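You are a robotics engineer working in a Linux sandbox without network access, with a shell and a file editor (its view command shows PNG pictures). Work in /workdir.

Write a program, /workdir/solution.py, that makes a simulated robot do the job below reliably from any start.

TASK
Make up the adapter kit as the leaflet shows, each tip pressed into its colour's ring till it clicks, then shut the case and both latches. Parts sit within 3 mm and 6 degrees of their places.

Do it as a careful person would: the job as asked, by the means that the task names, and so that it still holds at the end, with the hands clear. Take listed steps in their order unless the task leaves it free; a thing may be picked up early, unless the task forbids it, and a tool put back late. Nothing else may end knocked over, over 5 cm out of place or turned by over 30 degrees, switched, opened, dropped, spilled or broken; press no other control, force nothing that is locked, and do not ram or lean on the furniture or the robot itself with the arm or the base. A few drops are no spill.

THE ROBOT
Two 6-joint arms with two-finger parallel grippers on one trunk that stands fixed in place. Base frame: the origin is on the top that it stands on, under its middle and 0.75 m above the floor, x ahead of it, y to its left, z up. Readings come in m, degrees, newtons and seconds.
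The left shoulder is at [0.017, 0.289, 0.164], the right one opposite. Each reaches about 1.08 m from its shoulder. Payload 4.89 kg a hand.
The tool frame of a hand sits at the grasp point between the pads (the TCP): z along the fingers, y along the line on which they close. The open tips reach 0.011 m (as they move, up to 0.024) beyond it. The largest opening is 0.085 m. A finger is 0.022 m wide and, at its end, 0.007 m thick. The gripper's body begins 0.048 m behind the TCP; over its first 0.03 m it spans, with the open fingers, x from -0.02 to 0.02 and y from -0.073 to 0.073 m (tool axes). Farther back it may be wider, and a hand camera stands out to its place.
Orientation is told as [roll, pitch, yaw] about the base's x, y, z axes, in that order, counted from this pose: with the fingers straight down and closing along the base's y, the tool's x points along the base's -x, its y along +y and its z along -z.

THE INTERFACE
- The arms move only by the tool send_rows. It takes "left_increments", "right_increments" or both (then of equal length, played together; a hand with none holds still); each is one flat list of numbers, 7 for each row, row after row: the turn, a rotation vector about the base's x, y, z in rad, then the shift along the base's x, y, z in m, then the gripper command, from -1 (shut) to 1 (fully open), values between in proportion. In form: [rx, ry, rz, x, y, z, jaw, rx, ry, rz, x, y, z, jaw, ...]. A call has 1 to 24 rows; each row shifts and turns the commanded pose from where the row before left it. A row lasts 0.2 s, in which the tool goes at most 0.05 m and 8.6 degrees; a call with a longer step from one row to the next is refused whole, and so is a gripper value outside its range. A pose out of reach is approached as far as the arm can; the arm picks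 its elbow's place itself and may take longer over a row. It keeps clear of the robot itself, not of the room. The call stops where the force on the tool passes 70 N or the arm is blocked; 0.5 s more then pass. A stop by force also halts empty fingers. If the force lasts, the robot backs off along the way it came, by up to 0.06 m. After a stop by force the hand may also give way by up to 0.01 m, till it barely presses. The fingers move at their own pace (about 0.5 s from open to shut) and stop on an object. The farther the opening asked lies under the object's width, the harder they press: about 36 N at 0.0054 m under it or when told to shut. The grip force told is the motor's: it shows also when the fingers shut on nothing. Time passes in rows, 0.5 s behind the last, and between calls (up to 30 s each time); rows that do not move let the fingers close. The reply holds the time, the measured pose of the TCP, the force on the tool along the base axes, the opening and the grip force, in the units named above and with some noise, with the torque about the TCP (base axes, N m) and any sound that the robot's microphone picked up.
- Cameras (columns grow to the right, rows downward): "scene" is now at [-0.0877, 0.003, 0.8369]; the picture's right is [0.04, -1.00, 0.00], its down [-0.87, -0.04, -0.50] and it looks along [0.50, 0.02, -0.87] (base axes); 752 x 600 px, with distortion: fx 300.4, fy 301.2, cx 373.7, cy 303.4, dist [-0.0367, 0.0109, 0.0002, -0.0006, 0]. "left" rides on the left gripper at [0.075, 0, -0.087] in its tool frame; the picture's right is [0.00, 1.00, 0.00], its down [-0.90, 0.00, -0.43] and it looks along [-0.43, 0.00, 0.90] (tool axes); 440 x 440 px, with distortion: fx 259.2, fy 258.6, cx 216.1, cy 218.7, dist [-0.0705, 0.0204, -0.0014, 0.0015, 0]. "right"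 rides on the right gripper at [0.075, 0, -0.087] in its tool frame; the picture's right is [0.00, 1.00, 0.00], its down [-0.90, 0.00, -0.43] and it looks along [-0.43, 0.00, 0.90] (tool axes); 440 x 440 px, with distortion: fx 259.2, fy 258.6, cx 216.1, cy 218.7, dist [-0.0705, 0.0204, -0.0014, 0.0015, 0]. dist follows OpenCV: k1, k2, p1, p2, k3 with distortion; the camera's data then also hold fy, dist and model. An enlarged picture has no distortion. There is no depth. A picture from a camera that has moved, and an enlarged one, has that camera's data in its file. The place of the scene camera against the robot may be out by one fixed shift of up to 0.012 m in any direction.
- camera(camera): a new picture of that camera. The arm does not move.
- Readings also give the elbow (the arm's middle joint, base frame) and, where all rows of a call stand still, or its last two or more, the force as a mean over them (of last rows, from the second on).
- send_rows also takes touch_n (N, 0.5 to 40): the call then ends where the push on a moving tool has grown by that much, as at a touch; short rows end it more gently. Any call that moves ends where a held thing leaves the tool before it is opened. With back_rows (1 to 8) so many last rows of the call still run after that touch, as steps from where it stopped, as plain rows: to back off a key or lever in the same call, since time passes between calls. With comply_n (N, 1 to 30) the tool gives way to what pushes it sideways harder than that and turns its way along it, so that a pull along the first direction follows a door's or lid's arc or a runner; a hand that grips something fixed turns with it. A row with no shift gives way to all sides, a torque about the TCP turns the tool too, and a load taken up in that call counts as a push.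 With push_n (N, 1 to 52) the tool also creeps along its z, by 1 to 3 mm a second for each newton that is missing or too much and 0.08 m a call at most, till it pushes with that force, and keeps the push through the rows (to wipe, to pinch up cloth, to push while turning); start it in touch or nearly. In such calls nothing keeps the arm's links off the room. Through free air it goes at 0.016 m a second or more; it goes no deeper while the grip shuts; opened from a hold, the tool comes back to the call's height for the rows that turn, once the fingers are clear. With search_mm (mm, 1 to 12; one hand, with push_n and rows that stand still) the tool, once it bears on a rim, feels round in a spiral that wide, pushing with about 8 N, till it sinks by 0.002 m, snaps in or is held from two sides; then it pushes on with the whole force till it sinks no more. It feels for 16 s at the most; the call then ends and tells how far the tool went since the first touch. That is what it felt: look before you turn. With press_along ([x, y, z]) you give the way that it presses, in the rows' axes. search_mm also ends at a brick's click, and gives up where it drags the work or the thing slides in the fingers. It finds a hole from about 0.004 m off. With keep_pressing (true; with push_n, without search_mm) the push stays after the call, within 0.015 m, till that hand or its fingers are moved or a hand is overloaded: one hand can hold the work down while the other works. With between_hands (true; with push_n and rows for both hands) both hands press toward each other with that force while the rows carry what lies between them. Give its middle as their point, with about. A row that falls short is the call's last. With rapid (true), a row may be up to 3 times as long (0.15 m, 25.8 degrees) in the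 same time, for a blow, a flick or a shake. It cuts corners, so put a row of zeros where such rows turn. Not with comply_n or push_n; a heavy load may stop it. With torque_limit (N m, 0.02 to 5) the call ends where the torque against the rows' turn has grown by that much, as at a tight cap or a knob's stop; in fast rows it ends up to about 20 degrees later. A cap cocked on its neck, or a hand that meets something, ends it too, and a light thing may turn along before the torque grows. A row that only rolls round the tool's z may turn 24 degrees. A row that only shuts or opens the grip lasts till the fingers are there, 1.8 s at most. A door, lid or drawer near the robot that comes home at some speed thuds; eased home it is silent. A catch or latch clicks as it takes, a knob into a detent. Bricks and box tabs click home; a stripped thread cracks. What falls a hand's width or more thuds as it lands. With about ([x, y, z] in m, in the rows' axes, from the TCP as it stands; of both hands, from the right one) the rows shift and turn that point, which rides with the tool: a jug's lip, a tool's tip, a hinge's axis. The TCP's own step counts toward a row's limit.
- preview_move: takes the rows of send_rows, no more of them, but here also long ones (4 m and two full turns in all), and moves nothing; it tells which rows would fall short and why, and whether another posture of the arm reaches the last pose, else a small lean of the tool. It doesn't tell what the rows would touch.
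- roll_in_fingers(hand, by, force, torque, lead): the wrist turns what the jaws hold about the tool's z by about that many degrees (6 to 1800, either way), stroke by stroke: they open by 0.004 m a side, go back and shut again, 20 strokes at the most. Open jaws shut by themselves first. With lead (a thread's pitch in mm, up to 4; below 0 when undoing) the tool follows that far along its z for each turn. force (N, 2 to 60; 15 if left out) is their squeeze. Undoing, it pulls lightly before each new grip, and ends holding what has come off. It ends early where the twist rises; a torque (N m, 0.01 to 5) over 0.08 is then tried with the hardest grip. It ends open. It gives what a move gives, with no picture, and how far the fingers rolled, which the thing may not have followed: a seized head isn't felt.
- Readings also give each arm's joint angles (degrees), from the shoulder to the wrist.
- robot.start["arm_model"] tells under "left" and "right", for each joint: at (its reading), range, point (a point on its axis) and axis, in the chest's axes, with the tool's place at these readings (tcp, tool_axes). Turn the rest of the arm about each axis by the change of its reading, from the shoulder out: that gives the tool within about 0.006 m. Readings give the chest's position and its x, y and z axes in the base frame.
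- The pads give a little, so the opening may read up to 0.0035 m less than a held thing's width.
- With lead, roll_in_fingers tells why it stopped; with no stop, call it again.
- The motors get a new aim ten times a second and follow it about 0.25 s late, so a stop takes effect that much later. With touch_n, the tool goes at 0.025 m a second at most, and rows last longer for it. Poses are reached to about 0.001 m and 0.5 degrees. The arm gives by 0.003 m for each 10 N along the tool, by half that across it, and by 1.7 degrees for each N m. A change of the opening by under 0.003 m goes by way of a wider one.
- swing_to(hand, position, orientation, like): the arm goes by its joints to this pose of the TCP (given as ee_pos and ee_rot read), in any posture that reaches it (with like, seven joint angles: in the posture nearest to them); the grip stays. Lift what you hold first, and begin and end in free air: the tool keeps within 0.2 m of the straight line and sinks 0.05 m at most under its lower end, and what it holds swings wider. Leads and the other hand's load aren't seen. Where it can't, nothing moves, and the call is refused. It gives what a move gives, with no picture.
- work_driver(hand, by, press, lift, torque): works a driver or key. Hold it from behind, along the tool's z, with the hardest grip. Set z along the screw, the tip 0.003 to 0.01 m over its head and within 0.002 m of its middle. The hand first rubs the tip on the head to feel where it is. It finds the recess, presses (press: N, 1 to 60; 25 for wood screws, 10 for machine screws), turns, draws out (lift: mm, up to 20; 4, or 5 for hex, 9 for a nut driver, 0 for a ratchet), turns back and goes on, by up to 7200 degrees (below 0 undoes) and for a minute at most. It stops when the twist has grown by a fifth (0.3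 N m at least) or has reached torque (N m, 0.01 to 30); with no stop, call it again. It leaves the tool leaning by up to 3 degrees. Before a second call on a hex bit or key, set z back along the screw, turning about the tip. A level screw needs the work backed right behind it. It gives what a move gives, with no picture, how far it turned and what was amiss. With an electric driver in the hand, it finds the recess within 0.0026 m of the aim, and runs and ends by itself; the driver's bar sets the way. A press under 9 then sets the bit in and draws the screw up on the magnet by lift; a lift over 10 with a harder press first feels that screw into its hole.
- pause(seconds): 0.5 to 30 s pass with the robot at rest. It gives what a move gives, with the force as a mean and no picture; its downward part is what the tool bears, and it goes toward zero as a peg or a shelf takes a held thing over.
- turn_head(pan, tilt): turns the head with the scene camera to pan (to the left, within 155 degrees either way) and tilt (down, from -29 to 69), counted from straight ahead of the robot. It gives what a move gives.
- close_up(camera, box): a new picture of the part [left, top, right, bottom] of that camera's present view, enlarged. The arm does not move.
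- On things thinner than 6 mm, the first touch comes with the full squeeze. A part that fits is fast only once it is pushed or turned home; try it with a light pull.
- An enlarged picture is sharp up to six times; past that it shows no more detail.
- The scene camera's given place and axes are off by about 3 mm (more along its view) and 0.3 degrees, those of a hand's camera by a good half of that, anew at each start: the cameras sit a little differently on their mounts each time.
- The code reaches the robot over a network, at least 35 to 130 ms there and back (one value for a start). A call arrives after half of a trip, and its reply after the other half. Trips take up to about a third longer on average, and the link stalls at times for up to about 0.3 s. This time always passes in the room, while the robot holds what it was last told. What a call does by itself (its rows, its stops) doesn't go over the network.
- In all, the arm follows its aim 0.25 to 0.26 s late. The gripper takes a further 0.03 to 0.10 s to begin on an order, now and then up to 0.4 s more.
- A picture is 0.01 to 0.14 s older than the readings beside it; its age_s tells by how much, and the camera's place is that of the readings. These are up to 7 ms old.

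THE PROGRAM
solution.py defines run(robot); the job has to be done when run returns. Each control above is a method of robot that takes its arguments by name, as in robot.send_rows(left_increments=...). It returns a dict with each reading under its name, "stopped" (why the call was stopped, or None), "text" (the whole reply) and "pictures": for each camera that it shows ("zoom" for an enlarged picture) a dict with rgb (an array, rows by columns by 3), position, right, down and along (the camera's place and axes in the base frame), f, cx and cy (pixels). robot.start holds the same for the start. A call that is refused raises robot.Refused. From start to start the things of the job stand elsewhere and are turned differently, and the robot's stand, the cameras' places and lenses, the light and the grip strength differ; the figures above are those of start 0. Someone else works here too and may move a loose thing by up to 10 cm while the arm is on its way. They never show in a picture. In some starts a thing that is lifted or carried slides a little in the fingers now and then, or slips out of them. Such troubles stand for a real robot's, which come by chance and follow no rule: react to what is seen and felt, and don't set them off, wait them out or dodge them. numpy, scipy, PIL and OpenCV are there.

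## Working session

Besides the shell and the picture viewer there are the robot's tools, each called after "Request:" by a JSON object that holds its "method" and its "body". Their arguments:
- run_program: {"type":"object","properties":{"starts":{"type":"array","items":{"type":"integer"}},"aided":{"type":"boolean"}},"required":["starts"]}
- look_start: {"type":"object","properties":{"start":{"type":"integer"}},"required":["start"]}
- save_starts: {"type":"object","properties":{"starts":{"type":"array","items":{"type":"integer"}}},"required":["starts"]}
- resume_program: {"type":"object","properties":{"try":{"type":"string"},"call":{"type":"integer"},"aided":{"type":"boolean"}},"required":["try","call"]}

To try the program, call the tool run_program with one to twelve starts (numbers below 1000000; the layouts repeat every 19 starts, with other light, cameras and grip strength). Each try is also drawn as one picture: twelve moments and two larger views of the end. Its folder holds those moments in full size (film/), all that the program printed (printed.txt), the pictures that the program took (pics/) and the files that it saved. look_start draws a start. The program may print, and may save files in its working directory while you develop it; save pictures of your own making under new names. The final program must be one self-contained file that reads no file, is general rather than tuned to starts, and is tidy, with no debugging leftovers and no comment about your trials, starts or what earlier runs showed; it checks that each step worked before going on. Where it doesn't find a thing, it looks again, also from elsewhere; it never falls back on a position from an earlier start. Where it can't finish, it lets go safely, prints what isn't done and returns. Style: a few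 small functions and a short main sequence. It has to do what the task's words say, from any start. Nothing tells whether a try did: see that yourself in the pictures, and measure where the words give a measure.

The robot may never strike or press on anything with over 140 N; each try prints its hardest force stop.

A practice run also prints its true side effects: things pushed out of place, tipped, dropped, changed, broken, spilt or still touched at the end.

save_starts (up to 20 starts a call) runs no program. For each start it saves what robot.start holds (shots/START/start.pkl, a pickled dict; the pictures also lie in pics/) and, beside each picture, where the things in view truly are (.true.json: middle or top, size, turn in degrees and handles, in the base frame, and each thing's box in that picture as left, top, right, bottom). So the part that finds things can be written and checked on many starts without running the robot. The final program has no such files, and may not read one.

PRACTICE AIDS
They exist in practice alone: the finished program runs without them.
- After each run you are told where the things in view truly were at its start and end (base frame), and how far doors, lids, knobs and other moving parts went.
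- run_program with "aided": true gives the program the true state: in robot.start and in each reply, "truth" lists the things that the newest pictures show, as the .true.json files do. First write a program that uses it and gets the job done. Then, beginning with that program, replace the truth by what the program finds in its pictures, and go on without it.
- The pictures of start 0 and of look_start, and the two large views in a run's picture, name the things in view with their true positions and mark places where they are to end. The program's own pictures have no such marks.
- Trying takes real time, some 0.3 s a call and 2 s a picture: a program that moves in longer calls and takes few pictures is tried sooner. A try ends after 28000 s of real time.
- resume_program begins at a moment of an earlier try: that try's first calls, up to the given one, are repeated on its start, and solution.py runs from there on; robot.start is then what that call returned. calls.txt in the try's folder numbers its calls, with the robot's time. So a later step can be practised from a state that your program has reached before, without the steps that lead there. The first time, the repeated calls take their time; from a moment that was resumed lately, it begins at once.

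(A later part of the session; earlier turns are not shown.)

```bash
cd /workdir/dev; cat src/40_motion.py src/50_world.py
```

```text
# ---------------------------------------------------------------- moving the arms

class Arm:
    def __init__(self, robot, side, world):
        self.robot, self.side, self.world = robot, side, world
        self.read(robot.start)
        self.aim, self.jaw, self.held, self.heard = self.pose, self.opening, None, ""
        self.camera = Camera(robot, side)
        self.camera.offset = self.camera.whole.eye - apply(self.pose, LENS)
        self.lens = inverse(self.pose) @ shift(*-self.camera.offset) @ self.camera.whole.pose

    def read(self, reply):
        self.pose = shift(*reply[self.side + "_ee_pos"])
        self.pose[:3, :3] = Rotation.from_euler("xyz", reply[self.side + "_ee_rot"], degrees=True).as_matrix()
        self.pose = self.pose @ DOWN
        self.opening, self.force = reply[self.side + "_opening"], np.array(reply[self.side + "_wrist_force"])
        joints = arm_joints(self.side, self.pose, slack=12)
        self.joints = self.joints if joints is None else joints

    def play(self, poses, **options):
        """Go through the poses, one row each; False if the arm did not get to the last."""
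        self.heard = ""
        for first in range(0, len(poses), 24):
            part = poses[first:first + 24]
            steps = [change(a, b) for a, b in zip([self.aim] + part, part)]
            rows = [float(x) for v in steps for x in (*v[3:], *v[:3], np.clip(self.jaw / 0.0425 - 1, -1, 1))]
            reply = self.robot.send_rows(**{self.side + "_increments": rows}, **options)
            self.read(reply)
            self.heard += "".join(line for line in reply["text"].splitlines() if "heard" in line)
            if reply["stopped"] or "out of reach" in reply["text"] or gap(self.pose, part[-1])[0] > 15 * MM:
                self.aim = self.pose
                if "left the tool" in str(reply["stopped"]) and not options:  # no reason to stay half way
                    return self.play(poses[np.argmin([np.dot(gap(self.pose, T), (160, 1)) for T in poses]):])
                return False
            self.aim = changed(part[-1], 0.3 * np.any(steps) * change(part[-1], self.pose))  # most of a miss is chance
        return True

    def line(self, goal, step=0.04, **options):
        distance, angle = gap(self.aim, goal)
        count = int(max(distance / step, angle / 8)) + 1
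        way = change(self.aim, goal)
        return self.play([changed(self.aim, way * (k + 1) / count) for k in range(count)], **options)

    def lower(self, goal, force, slow=8, beyond=0):
        """Come down on the goal, slowly for the last mm, till something is touched. Returns the height left."""
        self.line(above(goal, 0.035))
        heights = np.r_[np.arange(30, slow, -5), np.linspace(slow, -beyond, int((slow + beyond) / 1.5) + 1)]
        self.play([above(goal, height * MM) for height in heights], touch_n=force)
        return self.pose[2, 3] - goal[2, 3]

    def rise(self):
        self.line(above(self.aim), step=0.02)

    def grip(self, opening):
        self.jaw = opening
        self.play([self.aim])

    def holds(self):
        if self.held and self.opening < 2 * MM:
            self.held = None
        return bool(self.held)

    def load(self):
        """Spheres for the fingertips and for what they hold, in the tool's frame."""
        ends = beads([0, -self.jaw / 2, 0.01], [0, self.jaw / 2, 0.01], 0.018)
        if not self.held:
            return ends
        points = apply(self.held.pose, skin(SHAPES[self.held.name].bounds, 0.03))
        return np.vstack([ends, np.c_[points, np.full(len(points), 0.004)]])

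    def slack(self, joints, other, boxes, load=None):
        """How much more room than it needs the arm has in this posture; with a load, also its gripper."""
        T, upper, fore, wrist, gripper = arm_spheres(self.side, joints)
        hand = np.vstack([wrist, gripper])
        free = np.vstack([fore, wrist] if load is None else [fore, hand, carried(T, load)])
        every = np.vstack([upper, fore, hand])
        return min(min(spacing(hand, upper) - 0.036, spacing(every, other) - 0.038) + min(self.world.daring, 0.012),
                   spacing(every, TRUNK) - 0.012,
                   (self.world.room(free[:, :3], boxes) - free[:, 3]).min() - 0.015,
                   (distances(upper[-16:, :3], boxes) - upper[-16:, 3]).min() - 0.02)

    def other(self, parked=False):
        """Spheres for the other arm."""
        arm = next(a for a in self.world.arms if a is not self)
        return np.vstack(arm_spheres(arm.side, PARKED if parked else arm.joints)[1:])

    def between(self, a, b):
        """Postures from a to b that are one row apart."""
        poses = [arm_frames(self.side, q)[0] for q in np.linspace(a, b, 9)]
        widest = max(max(d / 0.044, angle / 7.6) for d, angle in map(gap, poses, poses[1:]))
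        return list(np.linspace(a, b, int(8 * widest) + 2)[1:])

    def route(self, goal):
        """The shortest clear way to the goal posture, by way of raised ones if need be."""
        around = self.other(), self.world.boxes(), self.load()
        raised = [arm_joints(self.side, shift(-near, 0, rise) @ arm_frames(self.side, q)[0] @ shift(z=-back))
                  for q in (self.joints, goal) for near, rise, back in DETOURS]
        stops = [self.joints, goal, PARKED, np.r_[PARKED[:5], goal[5]]] + [q for q in raised if q is not None]
        ends = [min(self.slack(q, *around) - 0.002, 0) for q in stops[:2]] + [0] * len(stops)

        @functools.lru_cache(None)
        def spare(i, j):
            return min(self.slack(q, *around) for q in self.between(stops[i], stops[j])) - min(ends[i], ends[j])

        ways = [(0, *middle, 1) for n in range(4) for middle in itertools.permutations(range(2, len(stops)), n)]
        ways.sort(key=lambda way: sum(effort(stops[i], stops[j]) for i, j in zip(way, way[1:])))
        for least, way in itertools.product((0, -0.012), ways):
            if all(spare(i, j) >= least for i, j in zip(way, way[1:])):
                return [q for i, j in zip(way, way[1:]) for q in self.between(stops[i], stops[j])]
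        raise Trouble("no clear way for the %s arm" % self.side)

    def travel(self, goal):
        """Go to a posture through free air, with the other arm out of the way."""
        for arm in self.world.arms:
            if arm is not self and goal is not PARKED:
                arm.park()
        care = {"touch_n": 8} if self.world.daring > 0.012 else {}
        if not self.play([arm_frames(self.side, q)[0] for q in self.route(goal)], **care):
            raise Trouble("the %s arm was stopped on its way" % self.side)

    def park(self):
        if effort(self.joints, PARKED) > 5:
            self.travel(PARKED)

    def shoot(self, points):
        covers = [(self.pose @ frame, half + MM) for frame, half in finger_boxes(self.opening)]
        return self.camera.shoot(self.pose @ self.lens, points, covers)

    def viewpoint(self, points, earlier=(), away=0.1):
        """The cost and posture of a good look at the points, from another side than the earlier views."""
        middle, other, boxes, options = points.mean(0), self.other(parked=True), self.world.boxes(), []
        tall = [b for b in boxes if b[0][2, 3] > 0.06]
        around = [b for b in boxes if distances(middle[None], [b])[0] > 0.005]
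        for yaw, (pitch, roll), more in itertools.product(range(0, 360, 30), LEANS, (0, 0.06, 0.14)):
            T = shift(*middle) @ turn("z", yaw) @ turn("y", pitch) @ turn("x", roll) @ DOWN @ shift(z=-away - more)
            joints, eye = arm_joints(self.side, T), (T @ self.lens)[:3, 3]
            if joints is not None:
                apart = min([angle_between(eye - middle, view.eye - middle) for view in earlier], default=90)
                steep = angle_between(eye - middle, [0, 0, 1])
                cost = effort(self.joints, joints) + 12 * max(38 - apart, 0) + 1500 * more + 4 * max(steep - 30, 0)
                options.append((cost, joints, eye))
        choice = np.inf, None
        for cost, joints, eye in sorted(options, key=lambda o: o[0]):
            if cost < choice[0] and not hidden(eye, middle[None], tall)[0]:
                slack = self.slack(joints, other, boxes, self.load())
                cost += 6000 * max(0.015 - slack, 0) + 300 * hidden(eye, middle[None] + [0, 0, 0.005], around)[0]
                cost += 1500 * hidden(eye, points, tall).mean()
                if slack > 0 and cost < choice[0]:
                    choice = cost, joints
        return choice


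HOVER = 0.06
DETOURS = [(0, 0.05, 0), (0, 0.12, 0), (0, 0.25, 0), (0.07, 0.08, 0), (0, 0.03, 0.1)]
LEANS = [(0, 0), (20, 0), (-15, 0), (0, 22), (0, -22), (42, 0), (20, 35), (20, -35), (-32, 0), (60, 0)]


def above(tool, height=HOVER):
    """The pose from which the open fingers come down around a part."""
    up = np.array([0, 0, 1]) - tool[2, 1] * tool[:3, 1]
    return shift(*height * up / np.linalg.norm(up)) @ tool


def effort(a, b):
    return np.linalg.norm((a - b) * [1.5, 1.5, 1.2, 0.7, 0.7, 0.4])


# ---------------------------------------------------------------- what is where

class World:
    """What is known of the table and of the things on it."""

    def __init__(self, robot):
        self.arms, self.camera = [Arm(robot, side, self) for side in SIDES], Camera(robot, "scene")
        self.parts, self.clicked, self.shut, self.stands, self.lid = {}, set(), [], [], 108
        self.case, self.scene, self.clutter, self.end, self.pushed = None, None, None, None, np.zeros(3)
        self.first_sight, self.novel = None, 0.4  # the table as it was at first, and where it differs now
        self.failures, self.daring = [], 0  # tool poses that did not work; how much of the safety margins to give up

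    @property
    def packed(self):
        return [name for name, pose in self.parts.items()
                if alike(name, pose, self.case @ seat(name), 2.5, 5) and (name in self.clicked or name not in TIPS)]

    def boxes(self, without=None):
        """Everything on the table but the clutter and what the hands hold; also where unseen parts might be."""
        if self.case is None:
            return [box((100, 750), (-700, 700), (0, 215))]
        lower, lid = case_boxes(self.case, self.lid)
        parts = [b for name, pose in self.parts.items() if name != without for b in SHAPES[name].boxes(pose)]
        return lower + lid + stand_boxes(*self.stands) + parts

    def missing(self):
        return [name for name in ORDER if name not in self.parts and all(
            not arm.held or arm.held.name != name for arm in self.arms)]

    def from_clutter(self, points):
        """Clutter stands within its outline in the scene picture, and cannot reach out of that."""
        if self.clutter is None:
            return np.ones(len(points))
        foot, sight = self.clutter.at(points * [1, 1, 0]), self.clutter.at(points) * (0.8 - points[:, 2:])
        return np.maximum.reduce([foot, sight, points[:, 2:] - np.array([0.08, 0.3])]).min(1) + self.daring

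    def room(self, points, boxes):
        """How far each point is from the table, its ends, its clutter, these boxes and parts not yet found."""
        x, y, z = points.T
        return np.minimum.reduce([distances(points, boxes), self.from_clutter(points),
                                  z - 0.045 * bool(self.missing()), 0.72 - x, 0.72 - abs(y)])

    def look(self, points, earlier=(), arms=None, away=0.1):
        """A hand camera's view of the points, from another side than the earlier views."""
        (_, joints), arm = min(((arm.viewpoint(points, earlier, away), arm) for arm in arms or self.arms),
                               key=lambda option: option[0][0])
        if joints is None:
            raise Trouble("no place to look from")
        arm.travel(joints)
        return arm.shoot(points)

    def ring_points(self):
        return apply(self.case, prism(rectangle(275, 50), FOAM, FOAM) * MM)

    def look_over(self):
        """Take in the whole table with the scene camera."""
        for arm in self.arms:
            arm.park()
        view = overview(self.camera)
        if self.scene:
            view.pose, view.white, self.novel = self.scene.pose, self.scene.white, novelty(view, self.first_sight)
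            case, share = find_case(view) if self.lid else find_shut_case(view, self.case)
            if share > 0.3 and np.greater(gap(case, self.case), (3 * MM, 1)).any():
                self.move_case(case)
        else:
            self.case, share = find_case(view)
            if share < 0.3:
                raise Trouble("the case is not to be seen")
            view.white, self.first_sight = foam_colour(view, self.case), view.smoothed(2)
        self.scene, self.end = view, blank(view)
        self.map_table()

    def move_case(self, case):
        for name in self.packed:
            self.parts[name] = case @ inverse(self.case) @ self.parts[name]
        self.case = case

    def measure_case(self):
        """Find the case again, which may have been moved."""
        for _ in range(2):
            views = []
            for _ in range(2):
                views.append(self.look(self.ring_points(), views, away=0.13))
            start, _ = find_case(views[0], heading(self.case) + np.arange(-12, 13, 3))
            case, shares = refine(RING_ROW, start, views, FLAT, covers=self.boxes())
            if min(shares) > 0.4:
                return self.move_case(case)
            self.look_over()
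        raise Trouble("the case is not to be seen")

    def map_table(self):
        self.stands = find_stands(self.scene, self.case)
        self.clutter = find_clutter(self.scene, self.boxes())
        self.scene.forget()

    def calibrate(self):
        """Measure on the row of rings how the cameras truly sit."""
        rough, points = self.case, apply(self.case, prism(rectangle(280, 90), FOAM, FOAM) * MM)
        for arm in self.arms:
            views = []
            for count in range(1, 8):
                views.append(self.look(points, views, [arm], 0.15))
                case, error, good = find_mounting(views, self.case) if count > 2 else (None, None, [])
                if len(good) > 2:
                    break
            else:
                raise Trouble("the %s camera does not find the rings" % arm.side)
            arm.camera.error, self.case = error, case
            arm.camera.white = np.mean([foam_colour(view, pose) for view, pose in good], axis=0)
        seen = self.scene.pose = shift(*change(rough, self.case)[:3]) @ self.scene.pose
        v, _ = fit(RING_ROW, [self.scene], lambda u: [seen @ inverse(seen @ twist(u)) @ self.case],
                   (0.008,) * 3 + (0.005,) * 3, (3, 2, 1.3, 1))
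        self.scene.pose = seen @ twist(v)
        self.map_table()

    def free(self, view, name, dismissed):
        """For each pixel, how ready one is to believe that it shows this part."""
        size = view.rgb.shape[1::-1]
        ground = view.at_height(np.dstack(np.meshgrid(*[np.linspace(0, n - 1, n // 5) for n in size])), 0)
        apart = self.clutter.sample(self.clutter.project(ground))[..., 0] + 0.045 * (name in ("brick", "lead"))
        free = ramp(apart, 0, 0.005) * ramp(ground[..., 1], 0.56, 0.52) * ramp(ground[..., 1] - self.end, 0, 0.01)
        free = cv2.resize(np.float32(free), size)
        lower, lid = case_boxes(self.case, self.lid)
        busy = corners(lower) + [apply(self.stands[1], TRAY.points)] * (name in (*HEADS, "white"))
        free *= np.where(silhouette(view, busy, 3 * MM), self.novel if view is self.scene else 0.4, 1)
        parts = [apply(pose, piece) for other, pose in self.parts.items() for piece in SHAPES[other].pieces]
        ring = [apply(self.case, RING_ROW.pieces[list(TIPS).index(name)])] if name in TIPS else []
        robot = [ball(s[:3], s[3] + 0.012) for s in FEET]
        free[silhouette(view, corners(lid + view.covers) + parts + ring + robot + dismissed, 1.5 * MM)] = 0
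        return free

    def inspect(self, name, near):
        """Look closely at what may be this part or one like it. Returns the fit, if it is one."""
        names = [head for head in HEADS if head == name or head not in self.packed] if name in HEADS else [name]
        views, typical = [], TYPICAL[kind(name)]
        for count in range(1, 6):
            try:
                views.append(self.look(around(name, near), views))
            except Trouble as trouble:
                return print(trouble)
            if count > 1:
                found, lead = recognise(names, views, near, self.boxes(without=name))
                if found.score > (1.04 - 0.08 * count) * typical and lead > 0.1 - 0.02 * count:
                    return found
                if found.score > 0.45 * typical:
                    near = found.pose
                elif count > 2 or found.score < 0.1 * typical:
                    return None

    def shows(self, view, name, spread, within):
        """Whether the view shows the part within so many mm of where it is believed to be."""
        covers = self.boxes(without=name)
        pose, _ = refine(SHAPES[name], self.parts[name], [view], spread, covers=covers)
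        return rate(name, pose, [view], covers) > 0.45 * TYPICAL[kind(name)] and alike(name, pose, self.parts[name], within, 5)

    def relocate(self, name):
        """Measure anew where a part is, or count it as missing."""
        found = self.inspect(name, self.parts[name])
        del self.parts[name]
        if found:
            self.parts[found.name] = found.pose

    def sweep(self, points):
        """Views from the hand cameras that between them show these points, as far as they can be shown."""
        _, lid = case_boxes(self.case, self.lid)
        while len(points):
            apart = np.linalg.norm(points - points[0], axis=1)
            try:
                view = self.look(np.vstack([points[apart < 0.13], ball(points[0], 0.04)]), away=0.16)
                points = points[(apart > 0.03) & (hidden(view.eye, points, lid) | ~view.inside(view.project(points), 20))]
                yield view
            except Trouble:
                points = points[apart > 0.03]

    def searches(self):
        """Views to search in, each with the least score that is worth a closer look."""
        yield self.scene, 0.35
        grid = np.mgrid[0.13:0.52:0.02, -0.49:0.5:0.02, 0.02:0.03:1].reshape(3, -1).T
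        lower, lid = case_boxes(self.case, self.lid)
        grid = grid[(self.from_clutter(grid) > 0) & (distances(grid, lower + lid) > 0.008)]
        grid = grid[(np.linalg.norm(grid[:, None] - FEET[:, :3], axis=2) > FEET[:, 3] + 0.01).all(1)]
        for points, least in ((grid[hidden(self.scene.eye, grid, lid)], 0.42), (grid, 0.25)):
            yield from ((view, least) for view in self.sweep(points))
            yield self.scene, 0.14

    def survey(self, wanted):
        """Search for the parts whose places are not known, till the wanted ones are found."""
        rejected = collections.defaultdict(list)
        for view, least in self.searches():
            for name in self.missing():
                dismissed = rejected[name if name in TIPS else kind(name)]
                for _ in range(5 if name in HEADS else 2):
                    score, near = spot(view, name, self.free(view, name, dismissed))
                    if score < least:
                        break
                    found = self.inspect(name, near)
                    if not found or found.name in self.parts:
                        dismissed.append(ball(near[:3, 3], np.ptp(SHAPES[name].points[:, 1]) / 2 + 0.006))
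                    if found:
                        self.parts[found.name] = found.pose
                    if name in self.parts:
                        break
            if set(wanted) <= set(self.parts):
                break
        self.clutter = find_clutter(self.scene, self.boxes())
        self.scene.forget()

    def find_again(self, names):
        """Search the table for parts that have gone, and then their seats, into which they may have fallen."""
        self.look_over()
        self.survey(names)
        for name in set(names) - set(self.parts):
            self.parts[name] = self.case @ seat(name)
            self.relocate(name)
        if set(names) - set(self.parts):
            raise Trouble("not to be seen: " + ", ".join(name for name in names if name not in self.parts))
```

```bash
cd /workdir/dev; cat src/60_plan.py
```

```text
# ---------------------------------------------------------------- choosing how to hold a part

Grip = collections.namedtuple("Grip", "cost tool width askew")  # the tool's pose in the part's frame
Way = collections.namedtuple("Way", "cost part opening joints")  # the part's pose, turned to suit the grip
Plan = collections.namedtuple("Plan", "cost arm grip pick put")
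Held = collections.namedtuple("Held", "name pose width source")  # the part's pose in the tool's frame
NO_PLAN = Plan(np.inf, None, None, None, None)
TAKING, LEAVING = (0.007, 0.004, 0.0025), (0.004, 0.002)  # how far each open finger may stand off the part
PITCHES = (0, 10, 20, 30, 45, 60, 75, 90, 105, 125, 145)


def askew(name, grip, pivot, axis, angle):
    """The grip turned about a point so that the pads no longer lie flat on the part, which may then follow them."""
    tool = shift(*pivot) @ twist(np.r_[0, 0, 0, axis * np.radians(angle)]) @ shift(*-pivot) @ grip.tool
    x, y, z = apply(inverse(tool), surface(name)).T
    between = np.flatnonzero((abs(x) < 10.5 * MM) & (z < fingertip(grip.width) - 2.3 * MM))
    contacts = between[np.argsort(y[between])][[0, -1]] if len(between) else [0, 0]
    if np.ptp(apply(inverse(grip.tool), surface(name)[contacts])[:, 1]) > grip.width - 1.2 * MM:  # both on its flanks
        width = np.ptp(y[contacts]).round(3)
        tool = tool @ shift(0, y[contacts].mean(), fingertip(grip.width) - fingertip(width))
        yield Grip(grip.cost + 5 + abs(angle) / 5, tool, width, True)


@functools.lru_cache(None)
def surface(name):
    """Points all over a part's body, or all over a tip."""
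    pieces = SHAPES[name].pieces[:2 if name in TIPS else 1]
    edges = [piece[ConvexHull(piece).simplices[:, ends]] for piece in pieces for ends in ([0, 1], [1, 2])]
    points = np.vstack([np.linspace(*edge, int(np.linalg.norm(edge[1] - edge[0]) / 0.002) + 2) for edge in np.vstack(edges)])
    return np.unique(points.round(3), axis=0)


@functools.lru_cache(None)
def grips(name):
    """The ways to hold a part. The smaller and the more off its middle the pads' contact is, the more it costs."""
    shape, found = SHAPES[name], []
    for side in [np.eye(4), turn("x", 90) if name in TIPS else turn("z", 90)]:
        points = apply(inverse(side), shape.points if name in TIPS else shape.pieces[0]) / MM
        near, far = points[:, 1].min(), points[:, 1].max()
        if np.ptp(apply(inverse(side), shape.points)[:, 1]) > 0.06:
            continue
        faces = [points[abs(points[:, 1] - y) < 0.25][:, ::2] for y in (near, far)]
        low, high = np.max([f.min(0) for f in faces], axis=0), np.min([f.max(0) for f in faces], axis=0)
        face = np.stack(np.meshgrid(*[np.linspace(a, b, int(b - a) + 2) for a, b in zip(low, high)]), -1).reshape(-1, 2)
        reaches = (np.ptp(points[:, 0]) / 2 - 1.6, -5, 2.5 if name in TIPS else 1, 7, 11, 17)
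        depths = FOAM + 1.8 - seat(name)[2, 3] / MM + np.arange(-10.5, 15, 3.5)
        signs, width, lengthwise = (-1, 1), round(far - near, 1) * MM, side[2, 2] < 0.5
        if name in TIPS:
            depths, signs = ((-4.4,), signs) if lengthwise else (depths, (1,))
        for pitch, sign, reach, depth in itertools.product(PITCHES, signs, reaches, depths):
            along, across = np.array([[sign * np.sin(np.radians(pitch)), -np.cos(np.radians(pitch))],
                                      [sign * np.cos(np.radians(pitch)), np.sin(np.radians(pitch))]])
            end = np.array([(low[0] + high[0]) / 2 + sign * (reach - 11 * abs(across[0])), depth + 11 * across[1]])
            bites = np.min([11 - abs((face - end) @ across), (end - face) @ along, 37 - (end - face) @ along], axis=0)
            if bites.max() > 2.4:
                touched = face[bites > 0]
                spread, (lever, level) = np.sqrt(touched.var(0).sum()), touched.mean(0)
                cost = (4 / bites.max()) ** 2 + (4 / spread) ** 2 + (lever / (spread + 3)) ** 2
                tool = side @ shift(end[0] * MM, (near + far) / 2 * MM, end[1] * MM) @ turn("y", -sign * pitch)
                grip = Grip(cost, tool @ shift(z=fingertip(width)) @ DOWN, width, False)
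                pivot = apply(side, np.array([lever, (near + far) / 2, level]) * MM)
                if name not in TIPS:
                    turns = [(grip.tool[:3, 0], angle) for angle in (10, 20) if pitch <= 45]
                elif lengthwise:
                    turns = [(grip.tool[:3, 2], angle) for angle in (12, 25, 40) if pitch <= 30]
                else:
                    turns = [(np.eye(3)[0], angle) for angle in (12, 25, 40) if pitch > 30 and reach < 5]
                found += [grip] + [g for axis, angle in turns for s in (-1, 1) for g in askew(name, grip, pivot, axis, s * angle)]
    return [grip._replace(tool=grip.tool @ turn("z", flip)) for grip in found if grip.cost < 25 for flip in (0, 180)]


@functools.lru_cache(None)
def gripper_skin(opening):
    fingers = finger_boxes(opening)
    return np.vstack([skin(fingers[:2] + fingers[3:5], 4 * MM), skin(fingers[2::3], 7 * MM), skin(palm_boxes(opening), 0.013)])


@functools.lru_cache(None)
def pad_ends(opening):
    return np.array([[x, s * (opening / 2 + y), fingertip(opening), 1] for x in (-0.011, 0.011) for y in (0, 0.0075) for s in (-1, 1)])


def tightness(world, tool, opening, boxes):
    """A cost that grows as the gripper comes near to things; infinite if it would touch one."""
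    points = apply(tool, gripper_skin(opening))
    gaps = np.r_[separations(points, boxes + [BOTTOM]).min(1), world.from_clutter(points).min() - 2 * MM]
    return np.sum((2.2 * MM / gaps) ** 2) if gaps.min() > 0.8 * MM else np.inf


BOTTOM = box((-999, 999), (-999, 999), (-99, 0))


class Access:
    """The ways in which the hands can have their grips on a part at some pose."""

    def __init__(self, world, name, pose, margins):
        self.world, self.name, self.margins, self.boxes = world, name, margins, world.boxes(without=name)
        self.near = [b for b, d in zip(self.boxes, separations(pose[None, :3, 3], self.boxes)) if d < 0.19]
        if name in TIPS:
            pose = shift(*pose[:3, 3]) @ turn("z", np.degrees(np.arctan2(pose[1, 2], pose[0, 2]))) @ turn(
                "y", angle_between(pose[:3, 2], [0, 0, 1])) if pose[2, 2] < 0.9999 else pose
        self.poses = np.array([pose @ T for T in spins(name)])
        tools = np.float32(self.poses[None, :, :3]) @ np.float32([grip.tool for grip in grips(name)])[:, None]
        tilts = np.degrees(np.arccos(-tools[..., 2, 2].clip(-1, 1)))
        cants = np.degrees(np.arcsin(abs(tools[..., 2, 1]).clip(0, 1)))
        possible = (tilts < 73) & (cants < 63) & [[margins is TAKING or not grip.askew] for grip in grips(name)]
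        ends = np.float32([pad_ends(grip.width) for grip in grips(name)])[np.nonzero(possible)[0]]
        ends = (ends @ tools[possible].transpose(0, 2, 1)).reshape(-1, 3)
        possible[possible] = distances(ends, self.near + [BOTTOM]).reshape(-1, 8).min(1) > 0.8 * MM
        self.leaning = np.where(possible, (tilts / 55) ** 2 + (cants / 40) ** 2, np.inf)
        for tool in world.failures:
            if gap(tool, pose)[0] < 0.05:
                self.leaning += 10 * (abs((tools[..., 1:3] * tool[:3, 1:3]).sum(2)).min(2) > 0.97)
        self.rooms, self.ways = {}, {}

    def fingers(self, tool, width, part):
        """The cost of the room for the gripper, and the best opening."""
        if tightness(self.world, tool, width, self.near) == np.inf:
            return np.inf, None
        boxes = self.near + SHAPES[self.name].boxes(part)[:1]
        openings = [width + 2 * margin for margin in self.margins]
        cost, opening = min((tightness(self.world, tool, opening, boxes), opening) for opening in openings)
        clear = cost < np.inf and all(tightness(self.world, above(tool, height), opening, self.near) < np.inf
                                      for height in (0.012, 0.03, HOVER))
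        return (cost if clear else np.inf), opening

    def way(self, k, arm):
        """The cheapest way for this arm to have grip number k on the part."""
        if (k, arm) in self.ways:
            return self.ways[k, arm]
        grip, other, options, choice = grips(self.name)[k], arm.other(parked=True), [], Way(np.inf, None, None, None)
        for spin in np.flatnonzero(self.leaning[k] < np.inf):
            tool = self.poses[spin] @ grip.tool
            low, high = arm_joints(arm.side, tool), arm_joints(arm.side, above(tool))
            if low is not None and high is not None:
                options.append((self.leaning[k, spin] + effort(high, PARKED) / 250, spin, tool, low, high))
        for cost, spin, tool, low, high in sorted(options):
            slack = min(arm.slack(q, other, self.boxes) for q in (low, high)) if cost + 0.8 < choice.cost else 0
            if slack > 0:
                if (k, spin) not in self.rooms:
                    self.rooms[k, spin] = self.fingers(tool, grip.width, self.poses[spin])
                room, opening = self.rooms[k, spin]
                if cost + room + ramp(slack, 0.02, 0) < choice.cost:
                    choice = Way(cost + room + ramp(slack, 0.02, 0), self.poses[spin], opening, high)
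        self.ways[k, arm] = choice
        return choice


def transfer(source, goal, limit=30):
    """The cheapest plan to take the part from one access to the other."""
    options, choice = grips(source.name), NO_PLAN._replace(cost=limit)
    bounds = np.array([grip.cost for grip in options]) + source.leaning.min(1) + goal.leaning.min(1)
    for k, arm in itertools.product(np.argsort(bounds), source.world.arms):
        if bounds[k] + 3 > choice.cost:
            break
        pick = source.way(k, arm)
        if options[k].cost + pick.cost + 1 < choice.cost:
            cost = options[k].cost + pick.cost + goal.way(k, arm).cost
            if cost < choice.cost:
                choice = Plan(cost, arm, options[k], pick, goal.way(k, arm))
    return choice if choice.arm else NO_PLAN


def stages(world, name):
    """Places on the board to set a part down on and take it anew: for each, its attitude and the poses there."""
    board, pose = world.stands[0], world.parts[name]
    others = [b for other, at in world.parts.items() if other != name for b in SHAPES[other].boxes(at)]
    places = apply(board, np.array([[x, y, 16] for x in (-60, -20, 20, 60) for y in (-47.5, 17, 57)]) * MM)
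    room = distances(places, others + sum(case_boxes(world.case, world.lid), []))
    rating = np.minimum(room, world.from_clutter(places)).clip(None, 0.08)
    places = places[np.argsort(0.1 * np.linalg.norm(places - [0.3, -0.1, 0], axis=1) - rating)[:3]]
    attitudes = [turn("y", 90) if name in TIPS and pose[2, 2] < 0.9 else np.eye(4)]
    if name not in (*TIPS, "car plug") and pose[2, 2] < 0.7:
        sides = [turn(axis, angle) for axis in ("xy" if name in HEADS else "x") for angle in (-90, 90)]
        attitudes.append(max(sides, key=lambda side: side[2, :3] @ pose[2, :3]))
    for halfway, attitude in enumerate(attitudes):
        rest = shift(z=-apply(attitude, SHAPES[name].points)[:, 2].min()) @ attitude
        for place in places:
            yield halfway, [shift(*place) @ turn("z", yaw) @ rest for yaw in range(0, 360, 45)]


def choose(world, name, aside=False):
    """The plan for a part's next move, and whether that leads to its seat."""
    source = Access(world, name, world.parts[name], TAKING)
    goal = Access(world, name, world.case @ seat(name), LEAVING)
    direct, staged = NO_PLAN if aside else transfer(source, goal, 40), NO_PLAN
    for halfway, poses in stages(world, name):
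        for pose in poses:
            if min(direct.cost, staged.cost) > 13:
                stage = Access(world, name, pose, TAKING)
                plan = transfer(source, stage, min(staged.cost - 3, 45))
                rest = min(transfer(stage, goal, 15).cost, 25 if halfway else np.inf) if plan.arm else np.inf
                staged = plan._replace(cost=plan.cost + rest) if plan.cost + rest < staged.cost else staged
        if min(direct.cost, staged.cost) < 30:
            break
    return (direct, True) if direct.cost < staged.cost + 3 else (staged, False)


def next_move(world, names):
    """Choose a move toward packing one of these parts: its own, a daring one, or that of a part in its way."""
    boxes = [b for name in names for b in SHAPES[name].boxes(world.parts[name])]
    neighbours = [name for name, pose in world.parts.items()
                  if name not in names + world.packed and distances(pose[None, :3, 3], boxes)[0] < 0.045]
    options = [(penalty + 4 * rank, name, daring) for rank, name in enumerate(names)
               for penalty, daring in ((0, 0), (12, 0.012), (20, 0.022))] + [(26, name, 0) for name in neighbours]
    choice = np.inf, None, 0, NO_PLAN, False
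    for penalty, name, world.daring in sorted(options):
        if penalty + 8 < choice[0]:
            plan, seats = choose(world, name, aside=name in neighbours)
            choice = min(choice, (penalty + plan.cost, name, world.daring, plan, seats), key=lambda option: option[0])
    _, name, world.daring, plan, seats = choice
    return name, plan, seats
```

```bash
cd /workdir/dev; cat src/70_steps.py; cat tails/calm.py tails/drop.py tails/dbg.py tails/full.py
```

```text
# ---------------------------------------------------------------- packing

SLIDING = (0.0007, 0.0007, 0.003, 0.035, 0.035, 0.015)  # how a part may be off in the fingers, or in its seat


def take(world, name, plan):
    """Pick a part up."""
    arm, part, width = plan.arm, plan.pick.part, plan.grip.width
    tool, arm.jaw = part @ plan.grip.tool, plan.pick.opening
    arm.travel(plan.pick.joints)
    if not world.shows(arm.shoot(around(name, part)), name, FLAT, 1.5):
        world.relocate(name)
        if name not in world.parts or not alike(name, world.parts[name], part, 1.5, 4):
            raise Trouble("the %s has moved" % name)
        arm.travel(plan.pick.joints)
    if arm.lower(tool, 3) < 2.5 * MM:
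        arm.grip(0)
        if (0.3 if plan.grip.askew else 0.88) * width - 2 * MM < arm.opening < width + 2 * MM:
            miss = change(np.eye(4), inverse(tool) @ arm.pose) * [1, 0, 1, 0, 1, 0]  # the pads set the rest right
            arm.held = Held(name, inverse(plan.grip.tool @ twist(miss)), arm.opening, plan.pick)
            del world.parts[name]
            world.clicked.discard(name)
            return arm.rise()
    world.failures.append(tool)
    arm.grip(plan.pick.opening)
    arm.rise()
    world.relocate(name)
    raise Trouble("the fingers did not get hold of the %s" % name)


def carry(arm, name, joints):
    """Take the held part to a posture."""
    if arm.holds():
        arm.travel(joints)
    if not arm.holds():
        raise Trouble("the %s has slipped out of the fingers" % name)


def let_go(world, arm, opening):
    world.parts[arm.held.name], arm.held = arm.pose @ arm.held.pose, None
    arm.grip(opening)
    arm.rise()


def set_down(world, arm, name, way):
    """Set the held part down outside the case."""
    carry(arm, name, way.joints)
    arm.lower(way.part @ inverse(arm.held.pose), 2.5, slow=10, beyond=3)
    let_go(world, arm, way.opening)
    world.relocate(name)


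def put_back(world):
    """Return whatever a hand still holds to where it was taken."""
    for arm in world.arms:
        if arm.holds():
            set_down(world, arm, arm.held.name, arm.held.source)


def in_hand(arm, name, view):
    """See how the held part sits in the fingers, where it may have slid."""
    if arm.opening < 0.85 * arm.held.width:
        raise Trouble("the %s has shifted in the fingers" % name)
    held = arm.pose @ arm.held.pose
    poses = [held] + [refine(SHAPES[name], shift(z=slide * MM) @ held, [view], SLIDING, (2, 1.3, 0.8, 0.6))[0]
                      for slide in range(-9, 7, 3)]
    score, seen = max(((rate(name, pose, [view], []) / (1 + 60 * gap(pose, held)[0]), pose) for pose in poses),
                      key=lambda option: option[0])
    if score > 0.28 * TYPICAL[kind(name)] and not alike(name, seen, held, 2, 2.5):
        arm.held = arm.held._replace(pose=inverse(arm.pose) @ seen)


def line_up(world, arm, name, way):
    """Bring the held part over its seat, and see that the case is still where it was."""
    place = inverse(world.case) @ way.part
    carry(arm, name, way.joints)
    held = arm.pose @ arm.held.pose
    view = arm.shoot(np.vstack([world.ring_points(), around(name, held)]))
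    case, (share,) = refine(RING_ROW, world.case, [view], FLAT, covers=world.boxes() + SHAPES[name].boxes(held))
    if share < 0.4 or gap(case @ place, way.part)[0] > 1.2 * MM:
        world.measure_case()
        if gap(world.case @ place, way.part)[0] > 8 * MM:
            raise Trouble("the case has moved")
        carry(arm, name, way.joints)
        view = arm.shoot(around(name, arm.pose @ arm.held.pose))
    in_hand(arm, name, view)


def press_in(arm, name, goal):
    """Lower the held part into its pocket, or press it into its ring. True if it went home."""
    def home():
        return arm.holds() and ("snap" in arm.heard if name in TIPS else arm.pose[2, 3] < goal[2, 3] + 4 * MM)

    arm.lower(goal, 10 if name in TIPS else 6, slow=14, beyond=3)
    if arm.holds() and not home():
        arm.play([arm.aim], push_n=10, search_mm=3, press_along=[0, 0, -1])
        arm.aim = arm.pose
    return home()


def seat_part(world, arm, name, way):
    """Put the held part in its place in the case."""
    place = inverse(world.case) @ way.part
    for _ in range(2):
        line_up(world, arm, name, way._replace(part=world.case @ place))
        goal = world.case @ place @ inverse(arm.held.pose)
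        if press_in(arm, name, goal):
            let_go(world, arm, way.opening)
            world.parts[name] = world.case @ place
            world.clicked.add(name)
            return check(world, name, arm.shoot(around(name, world.parts[name])))
        arm.rise()
    world.failures.append(goal)
    raise Trouble("the %s does not go in" % name)


def check(world, name, view):
    """Look closer at a part, unless the view shows it in its place."""
    if not world.shows(view, name, SLIDING, 2.5):
        world.measure_case()
        world.relocate(name)


def move_part(world, names):
    """Make the next move toward packing one of these parts."""
    name, plan, seats = next_move(world, names)
    if plan.arm:
        take(world, name, plan)
        (seat_part if seats else set_down)(world, plan.arm, name, plan.put)
    elif not make_room(world, lambda: min(choose(world, name)[0].cost for name in names)):
        raise Trouble("there is no way to get at: " + ", ".join(names))
    world.daring = 0


def pack(world, names):
    """Pack the parts of one step of the leaflet. Gives up once the same trouble has come up four times."""
    troubles = collections.Counter()
    for _ in range(10 + 4 * len(names)):
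        todo = [name for name in names if name not in world.packed]
        if not todo or 4 in troubles.values():
            break
        try:
            put_back(world)
            if all(name in world.parts for name in todo):
                move_part(world, todo)
            else:
                world.find_again(todo)
        except Trouble as trouble:
            print(trouble)
            troubles[str(trouble)] += 1
    if not set(names) <= set(world.packed):
        raise Trouble("a step of the leaflet cannot be finished")


# ---------------------------------------------------------------- working the case

Stroke = collections.namedtuple("Stroke", "cost arm poses joints")


def plan_stroke(world, paths, facing=90):
    """The best way to lead shut fingertips along one of these paths, given in mm in the frame of the case."""
    choice, boxes = Stroke(np.inf, None, None, None), world.boxes()
    for arm, (rank, path), flip in itertools.product(world.arms, enumerate(paths), (0, 180)):
        poses = [world.case @ shift(*np.multiply(point, MM)) @ shift(z=fingertip(0)) @ turn("z", facing + flip) @ DOWN
                 for point in path]
        joints = [arm_joints(arm.side, T) for T in [above(poses[0])] + poses]
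        hand = np.vstack([apply(above(poses[0], height), gripper_skin(0)) for height in (0, 0.02, 0.04)])
        if all(q is not None for q in joints) and np.ptp(joints, axis=0)[5] < 120 and distances(hand, boxes).min() > MM:
            slack = min(arm.slack(q, arm.other(parked=True), boxes) for q in joints)
            cost = (effort(joints[0], arm.joints) / 20 + rank + 1000 * max(0.03 - slack, 0)
                    + 100 * max(0.01 - world.from_clutter(hand).min(), 0))
            choice = min(choice, Stroke(cost, arm, poses, joints[0]), key=lambda stroke: stroke.cost)
    return choice


def begin(stroke):
    """Bring the shut fingers to the start of a stroke."""
    if not stroke.arm:
        raise Trouble("the case is out of reach")
    stroke.arm.jaw = 0
    stroke.arm.travel(stroke.joints)
    if stroke.arm.lower(stroke.poses[0], 3) > 3 * MM:
        stroke.arm.rise()
        raise Trouble("something is in the fingers' way")
    return stroke.arm, stroke.poses


def make_room(world, cost):
    """Push the case a little way off, if that makes the given cost a finite one. True if it was pushed."""
    case, options = world.case, []
    loose = [b for name, pose in world.parts.items() if name not in world.packed for b in SHAPES[name].boxes(pose)]
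    for angle, start in ((0, (-164, 75)), (180, (164, 75)), (90, (0, -52)), (270, (0, 191))):
        way = turn("z", angle)[:3, 0]
        stroke = plan_stroke(world, [[np.r_[start, 7] + k * way for k in range(0, 39, 2)]], angle)
        world.move_case(case @ shift(*0.03 * way))
        shell = skin(sum(case_boxes(world.case, world.lid), []), 0.01)
        clear = distances(shell, loose + stand_boxes(*world.stands)).min() > 0 < world.from_clutter(shell * [1, 1, 0.1]).min()
        if stroke.arm and clear and np.linalg.norm(world.pushed + way) < 1.5:
            options.append((cost(), angle, way, stroke))
        world.move_case(case)
    if not options or min(options)[0] == np.inf:
        return False
    _, _, way, stroke = min(options)
    arm, poses = begin(stroke)
    world.pushed += way
    arm.play(poses + poses[-2:-6:-1], touch_n=15)
    arm.rise()
    world.move_case(case @ shift(*0.03 * way))
    world.look_over()
    return True


def shut_lid(world):
    """Tip the lid forward from behind, and ease it down. True if it lies shut."""
    path = []
    for angle in (108, *range(100, 9, -6)):
        c, s = np.cos(np.radians(angle)), np.sin(np.radians(angle))
        out, up = (180, 75) if angle > 100 else (180, 55) if angle > 45 else (170, 44 + 11 * s)
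        path.append((166.5 - out * c + up * s, 22 + out * s + up * c))
    arm, poses = begin(plan_stroke(world, [[(x, y, z) for y, z in path + [(0, LID_TOP)]] for x in (0, -50, 50, -100, 100)]))
    if arm.play(poses[1:-1]) and abs(arm.lower(poses[-1], 8, beyond=3)) < 2 * MM:
        world.lid = 0
    arm.rise()
    return world.lid == 0


def shut_latch(world, x):
    """Swing a latch up with the fingertips, and push it home. True if it clicks."""
    angles = np.radians(np.arange(80, 19, -5))
    arc = np.c_[np.full(13, x), -48.5 - 30.5 * np.sin(angles), 3.2 + 24.4 * (np.cos(angles) - 0.17)]
    path = np.vstack([arc[0] - [0, 4.5, 0], arc, arc[-1] + np.outer(range(1, 9), [0, 1.5, 0])])
    paths = [path + [aside, 0, 0] for aside in (0, -10, 10)]
    if not plan_stroke(world, paths).arm:
        make_room(world, lambda: plan_stroke(world, paths).cost)
    arm, poses = begin(plan_stroke(world, paths))
    for part in [poses[1:-8]] + [[pose] for pose in poses[-8:]]:
        arm.play(part)
        clicked = "click" in arm.heard
        if clicked:
            break
    arm.line(shift(*-0.008 * world.case[:3, 1]) @ arm.aim)
    arm.rise()
    return clicked


def insist(world, what, step, *details):
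    """Try a step up to three times, with a new look at the case after each failure."""
    for _ in range(3):
        try:
            if step(world, *details):
                return world.shut.append(what)
        except Trouble as trouble:
            print(trouble)
        world.look_over()
    raise Trouble("the %s does not shut" % what)


def withdraw(world):
    """Leave the hands empty and clear of the table."""
    for step in [lambda: put_back(world)] + [arm.park for arm in world.arms]:
        try:
            step()
        except Trouble as trouble:
            print(trouble)


def run(robot):
    world = World(robot)
    try:
        world.look_over()
        world.calibrate()
        world.survey(ORDER)
        for names in LEAFLET:
            pack(world, names)
        insist(world, "lid", shut_lid)
        for latch, x in LATCHES.items():
            insist(world, latch, shut_latch, x)
    except Trouble as trouble:
        print(trouble)
        print("Not done:", ", ".join(job for job in (*ORDER, "lid", *LATCHES) if job not in world.packed + world.shut))
    withdraw(world)

SEED=0
CALM=[[0.561, -0.0022, 0.3048], [0.557, 0.0654, 0.2968], [0.5594, -0.0438, 0.3214], [0.3877, -0.0254, 0.3284], [0.386, -0.0441, 0.301], [0.5584, 0.0516, 0.3482], [0.5604, 0.0248, 0.2598]]

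_dropping=dict(done=set(),now=None,rng=None)
_take2,_pack2,_play2=take,pack,Arm.play
def take(world,name,plan):
    _take2(world,name,plan); D=_dropping
    key=R.start['left_ee_pos']
    if any(np.allclose(key,k,atol=0.002) for k in CALM): return
    D['rng']=D['rng'] or np.random.default_rng(int(abs(key[0])*1e4+abs(R.start['right_wrist_force'][0])*10)+SEED)
    D['now']=None
    if name not in D['done'] and D['rng'].random()<(0.4 if name in TIPS and name!='white' else 0.7):
        D['done'].add(name); D['now']='lower' if D['rng'].random()<0.3 else 'travel'
def play(s,poses,**k):
    D=_dropping
    if s.held and len(poses)>3 and D['now']==('lower' if 'touch_n' in k else 'travel'):
        i=int(D['rng'].uniform(0,4) if D['now']=='lower' else D['rng'].uniform(0.3,1)*(len(poses)-3)); D['now']=None
        say('DROP',s.held.name,P(poses[i+1]@s.held.pose)); send=s.robot.send_rows; count=[0]; wide=min(s.opening+0.012,0.085)/0.0425-1
        def sr(**kk):
            key=s.side+'_increments'; rows=np.reshape(kk[key],(-1,7)); n=count[0]+np.arange(len(rows)); count[0]+=len(rows)
            rows[(n>=i)&(n<i+3),6]=wide; kk[key]=rows.ravel().tolist(); return send(**kk)
        s.robot.send_rows=sr
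        try: r=_play2(s,poses,**k)
        finally: del s.robot.send_rows
        _play2(s,[s.aim]*3); return r
    return _play2(s,poses,**k)
Arm.play=play
def pack(world,names):
    for n in range(3):
        try: return _pack2(world,names)
        except Trouble as e:
            say('GIVEUP',[m for m in names if m not in world.packed]); return


# ---- development harness
import pickle, time, traceback, sys
NAME={'white power brick':'brick','tied white lead':'lead','black car plug':'car plug','round pin mains head':'EU','three pin mains head':'UK','flat pin mains head':'US','slant pin mains head':'AU','kit case':'case',**{c+' barrel tip':c for c in TIPS}}
class Rec:
    def __init__(s,r): s.r=r; s.calls=[]; s.start=r.start; s.Refused=r.Refused; s.truth={}; s.t=0; s.note(r.start)
    def note(s,reply):
        s.t=reply.get('time',s.t)
        for t in reply.get('truth') or []: s.truth[NAME.get(t['name'],t['name'])]=dict(t,call=len(s.calls))
    def __getattr__(s,n):
        def f(**k):
            reply=getattr(s.r,n)(**k); s.note(reply)
            c=dict(reply); c['pictures']={a:dict(p,rgb=cv2.imencode('.png',p['rgb'])[1]) for a,p in (reply.get('pictures') or {}).items()}
            s.calls.append((n,k,c))
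            if reply.get('stopped') or 'heard' in reply['text']: say('   ',n,{a:b for a,b in k.items() if 'incr' not in a},'stopped:',str(reply.get('stopped')).split(';')[0][:90],[l for l in reply['text'].splitlines() if 'heard' in l])
            return reply
        return f
LINES=[]; R=None; W=[]
def say(*a):
    LINES.append(f"{len(R.calls):4d} {R.t:4.0f} "+' '.join(str(x) for x in a))
    if type(R.r).__name__=='Fake': print(LINES[-1])
    else: open('log.txt','a').write(LINES[-1]+'\n')
def P(T): return f"[{' '.join('%.1f'%(1000*x) for x in T[:3,3])} y{heading(T):.0f} t{angle_between(T[:3,2],[0,0,1]):.0f}]"
def show(x):
    if isinstance(x,np.ndarray): return P(x) if x.shape==(4,4) else np.round(x,3).tolist() if x.size<8 else '..'
    if isinstance(x,float): return round(x,3)
    if isinstance(x,Plan): return x.arm and f'Plan({x.arm.side} {x.grip.cost:.1f}+{x.pick.cost:.1f}+{x.put.cost:.1f} p{angle_between(x.grip.tool[:3,2],[0,0,-1]):.0f} w{x.grip.width*1000:.0f} o{x.pick.opening*1000:.0f})'
    if isinstance(x,Way): return '_'
    if isinstance(x,(list,tuple)): return "("+",".join(str(show(y)) for y in x)+")" if len(x)<5 else '..'
    if isinstance(x,Arm): return x.side
    return x if isinstance(x,(str,int,bool,type(None))) else '_'
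def traced(f,label):
    def g(*a,**k):
        t=time.process_time()
        try: r=f(*a,**k)
        except Trouble as e: say(label,show(a),'TROUBLE',e); raise
        t=time.process_time()-t
        say(label,show(a),'->',show(r),f'{t:.0f}s' if t>3 else ''); return r
    return g
for n in TRACE:
    if '.' in n: c,m=n.split('.'); setattr(globals()[c],m,traced(getattr(globals()[c],m),m))
    else: globals()[n]=traced(globals()[n],n)
_init=World.__init__
def init(s,*a): W.append(s); _init(s,*a)
World.__init__=init
_run=run
def run(robot):
    global R
    R=Rec(robot); t0=time.time(); c0=time.process_time()
    try: _run(R)
    finally:
        print('real',round(time.time()-t0),'cpu',round(time.process_time()-c0),'calls',len(R.calls),'troubles',sum('TROUBLE' in l for l in LINES))
        if type(robot).__name__!='Fake':
            open('log.txt','w').write('\n'.join(LINES)+'\n'); pickle.dump((dict(R.start),R.calls),open('tape.pkl','wb'))

TRACE=['recognise','World.inspect','World.look_over','World.measure_case','World.survey','World.find_again','Arm.lower','choose','next_move','make_room','take','set_down','press_in','seat_part','carry','in_hand','shut_lid','shut_latch','pack','find_shut_case']
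import sys as _sys
def _truth(name,pose):
    t=R.truth.get(name)
    if not t or len(R.calls)-t['call']>1: return ''
    if name=='case': return f"truth-belief {np.round((np.array(t['centre'])-apply(pose,[0,0.062,0]))[:2]*1000,1).tolist()} yaw {t.get('yaw')}/{heading(pose):.1f}"
    pts=SHAPES[name].points; c=apply(pose,(pts.min(0)+pts.max(0))/2)
    return f"truth-belief {np.round((np.array(t['centre'])-c)*1000,1).tolist()} tilt {t.get('tilt')}/{angle_between(pose[:3,2],[0,0,1]):.0f} yaw {t.get('yaw')}/{heading(pose):.0f}"
_refine,_rate=refine,rate
def refine(shape,pose,*a,**k):
    r=_refine(shape,pose,*a,**k); who=_sys._getframe(1).f_code.co_name
    if who in ('shows','line_up','measure_case'):
        v=change(pose,r[0]); name=next((n for n in SHAPES if SHAPES[n] is shape),'case')
        say('    fit',who,name,np.round(v[:3]*1000,1).tolist(),np.round(np.degrees(v[3:]),1).tolist(),np.round(r[1],2).tolist(),_truth(name,pose))
    return r
def rate(name,pose,*a):
    r=_rate(name,pose,*a)
    if _sys._getframe(1).f_code.co_name in ('shows','line_up'): say('    rate',name,round(r,2))
    return r
_play=Arm.play
def play(s,poses,**k):
    r=_play(s,poses,**k)
    if k or not r: say('    play',s.side[0],len(poses),k,r,'miss',np.round(change(poses[-1],s.pose)[:3]*1000,1).tolist(),'F',s.force.tolist(),'open',s.opening)
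    return r
Arm.play=play
_inspect=World.inspect
def inspect(s,name,near):
    r=_inspect(s,name,near)
    if r: say('    found',r.name,round(r.score,2),_truth(r.name,r.pose))
    return r
World.inspect=inspect
_in_hand=in_hand
def in_hand(arm,name,view):
    before=arm.pose@arm.held.pose; _in_hand(arm,name,view); after=arm.pose@arm.held.pose
    say('    hand',name,np.round(change(before,after)[:3]*1000,1).tolist(),_truth(name,after))
```

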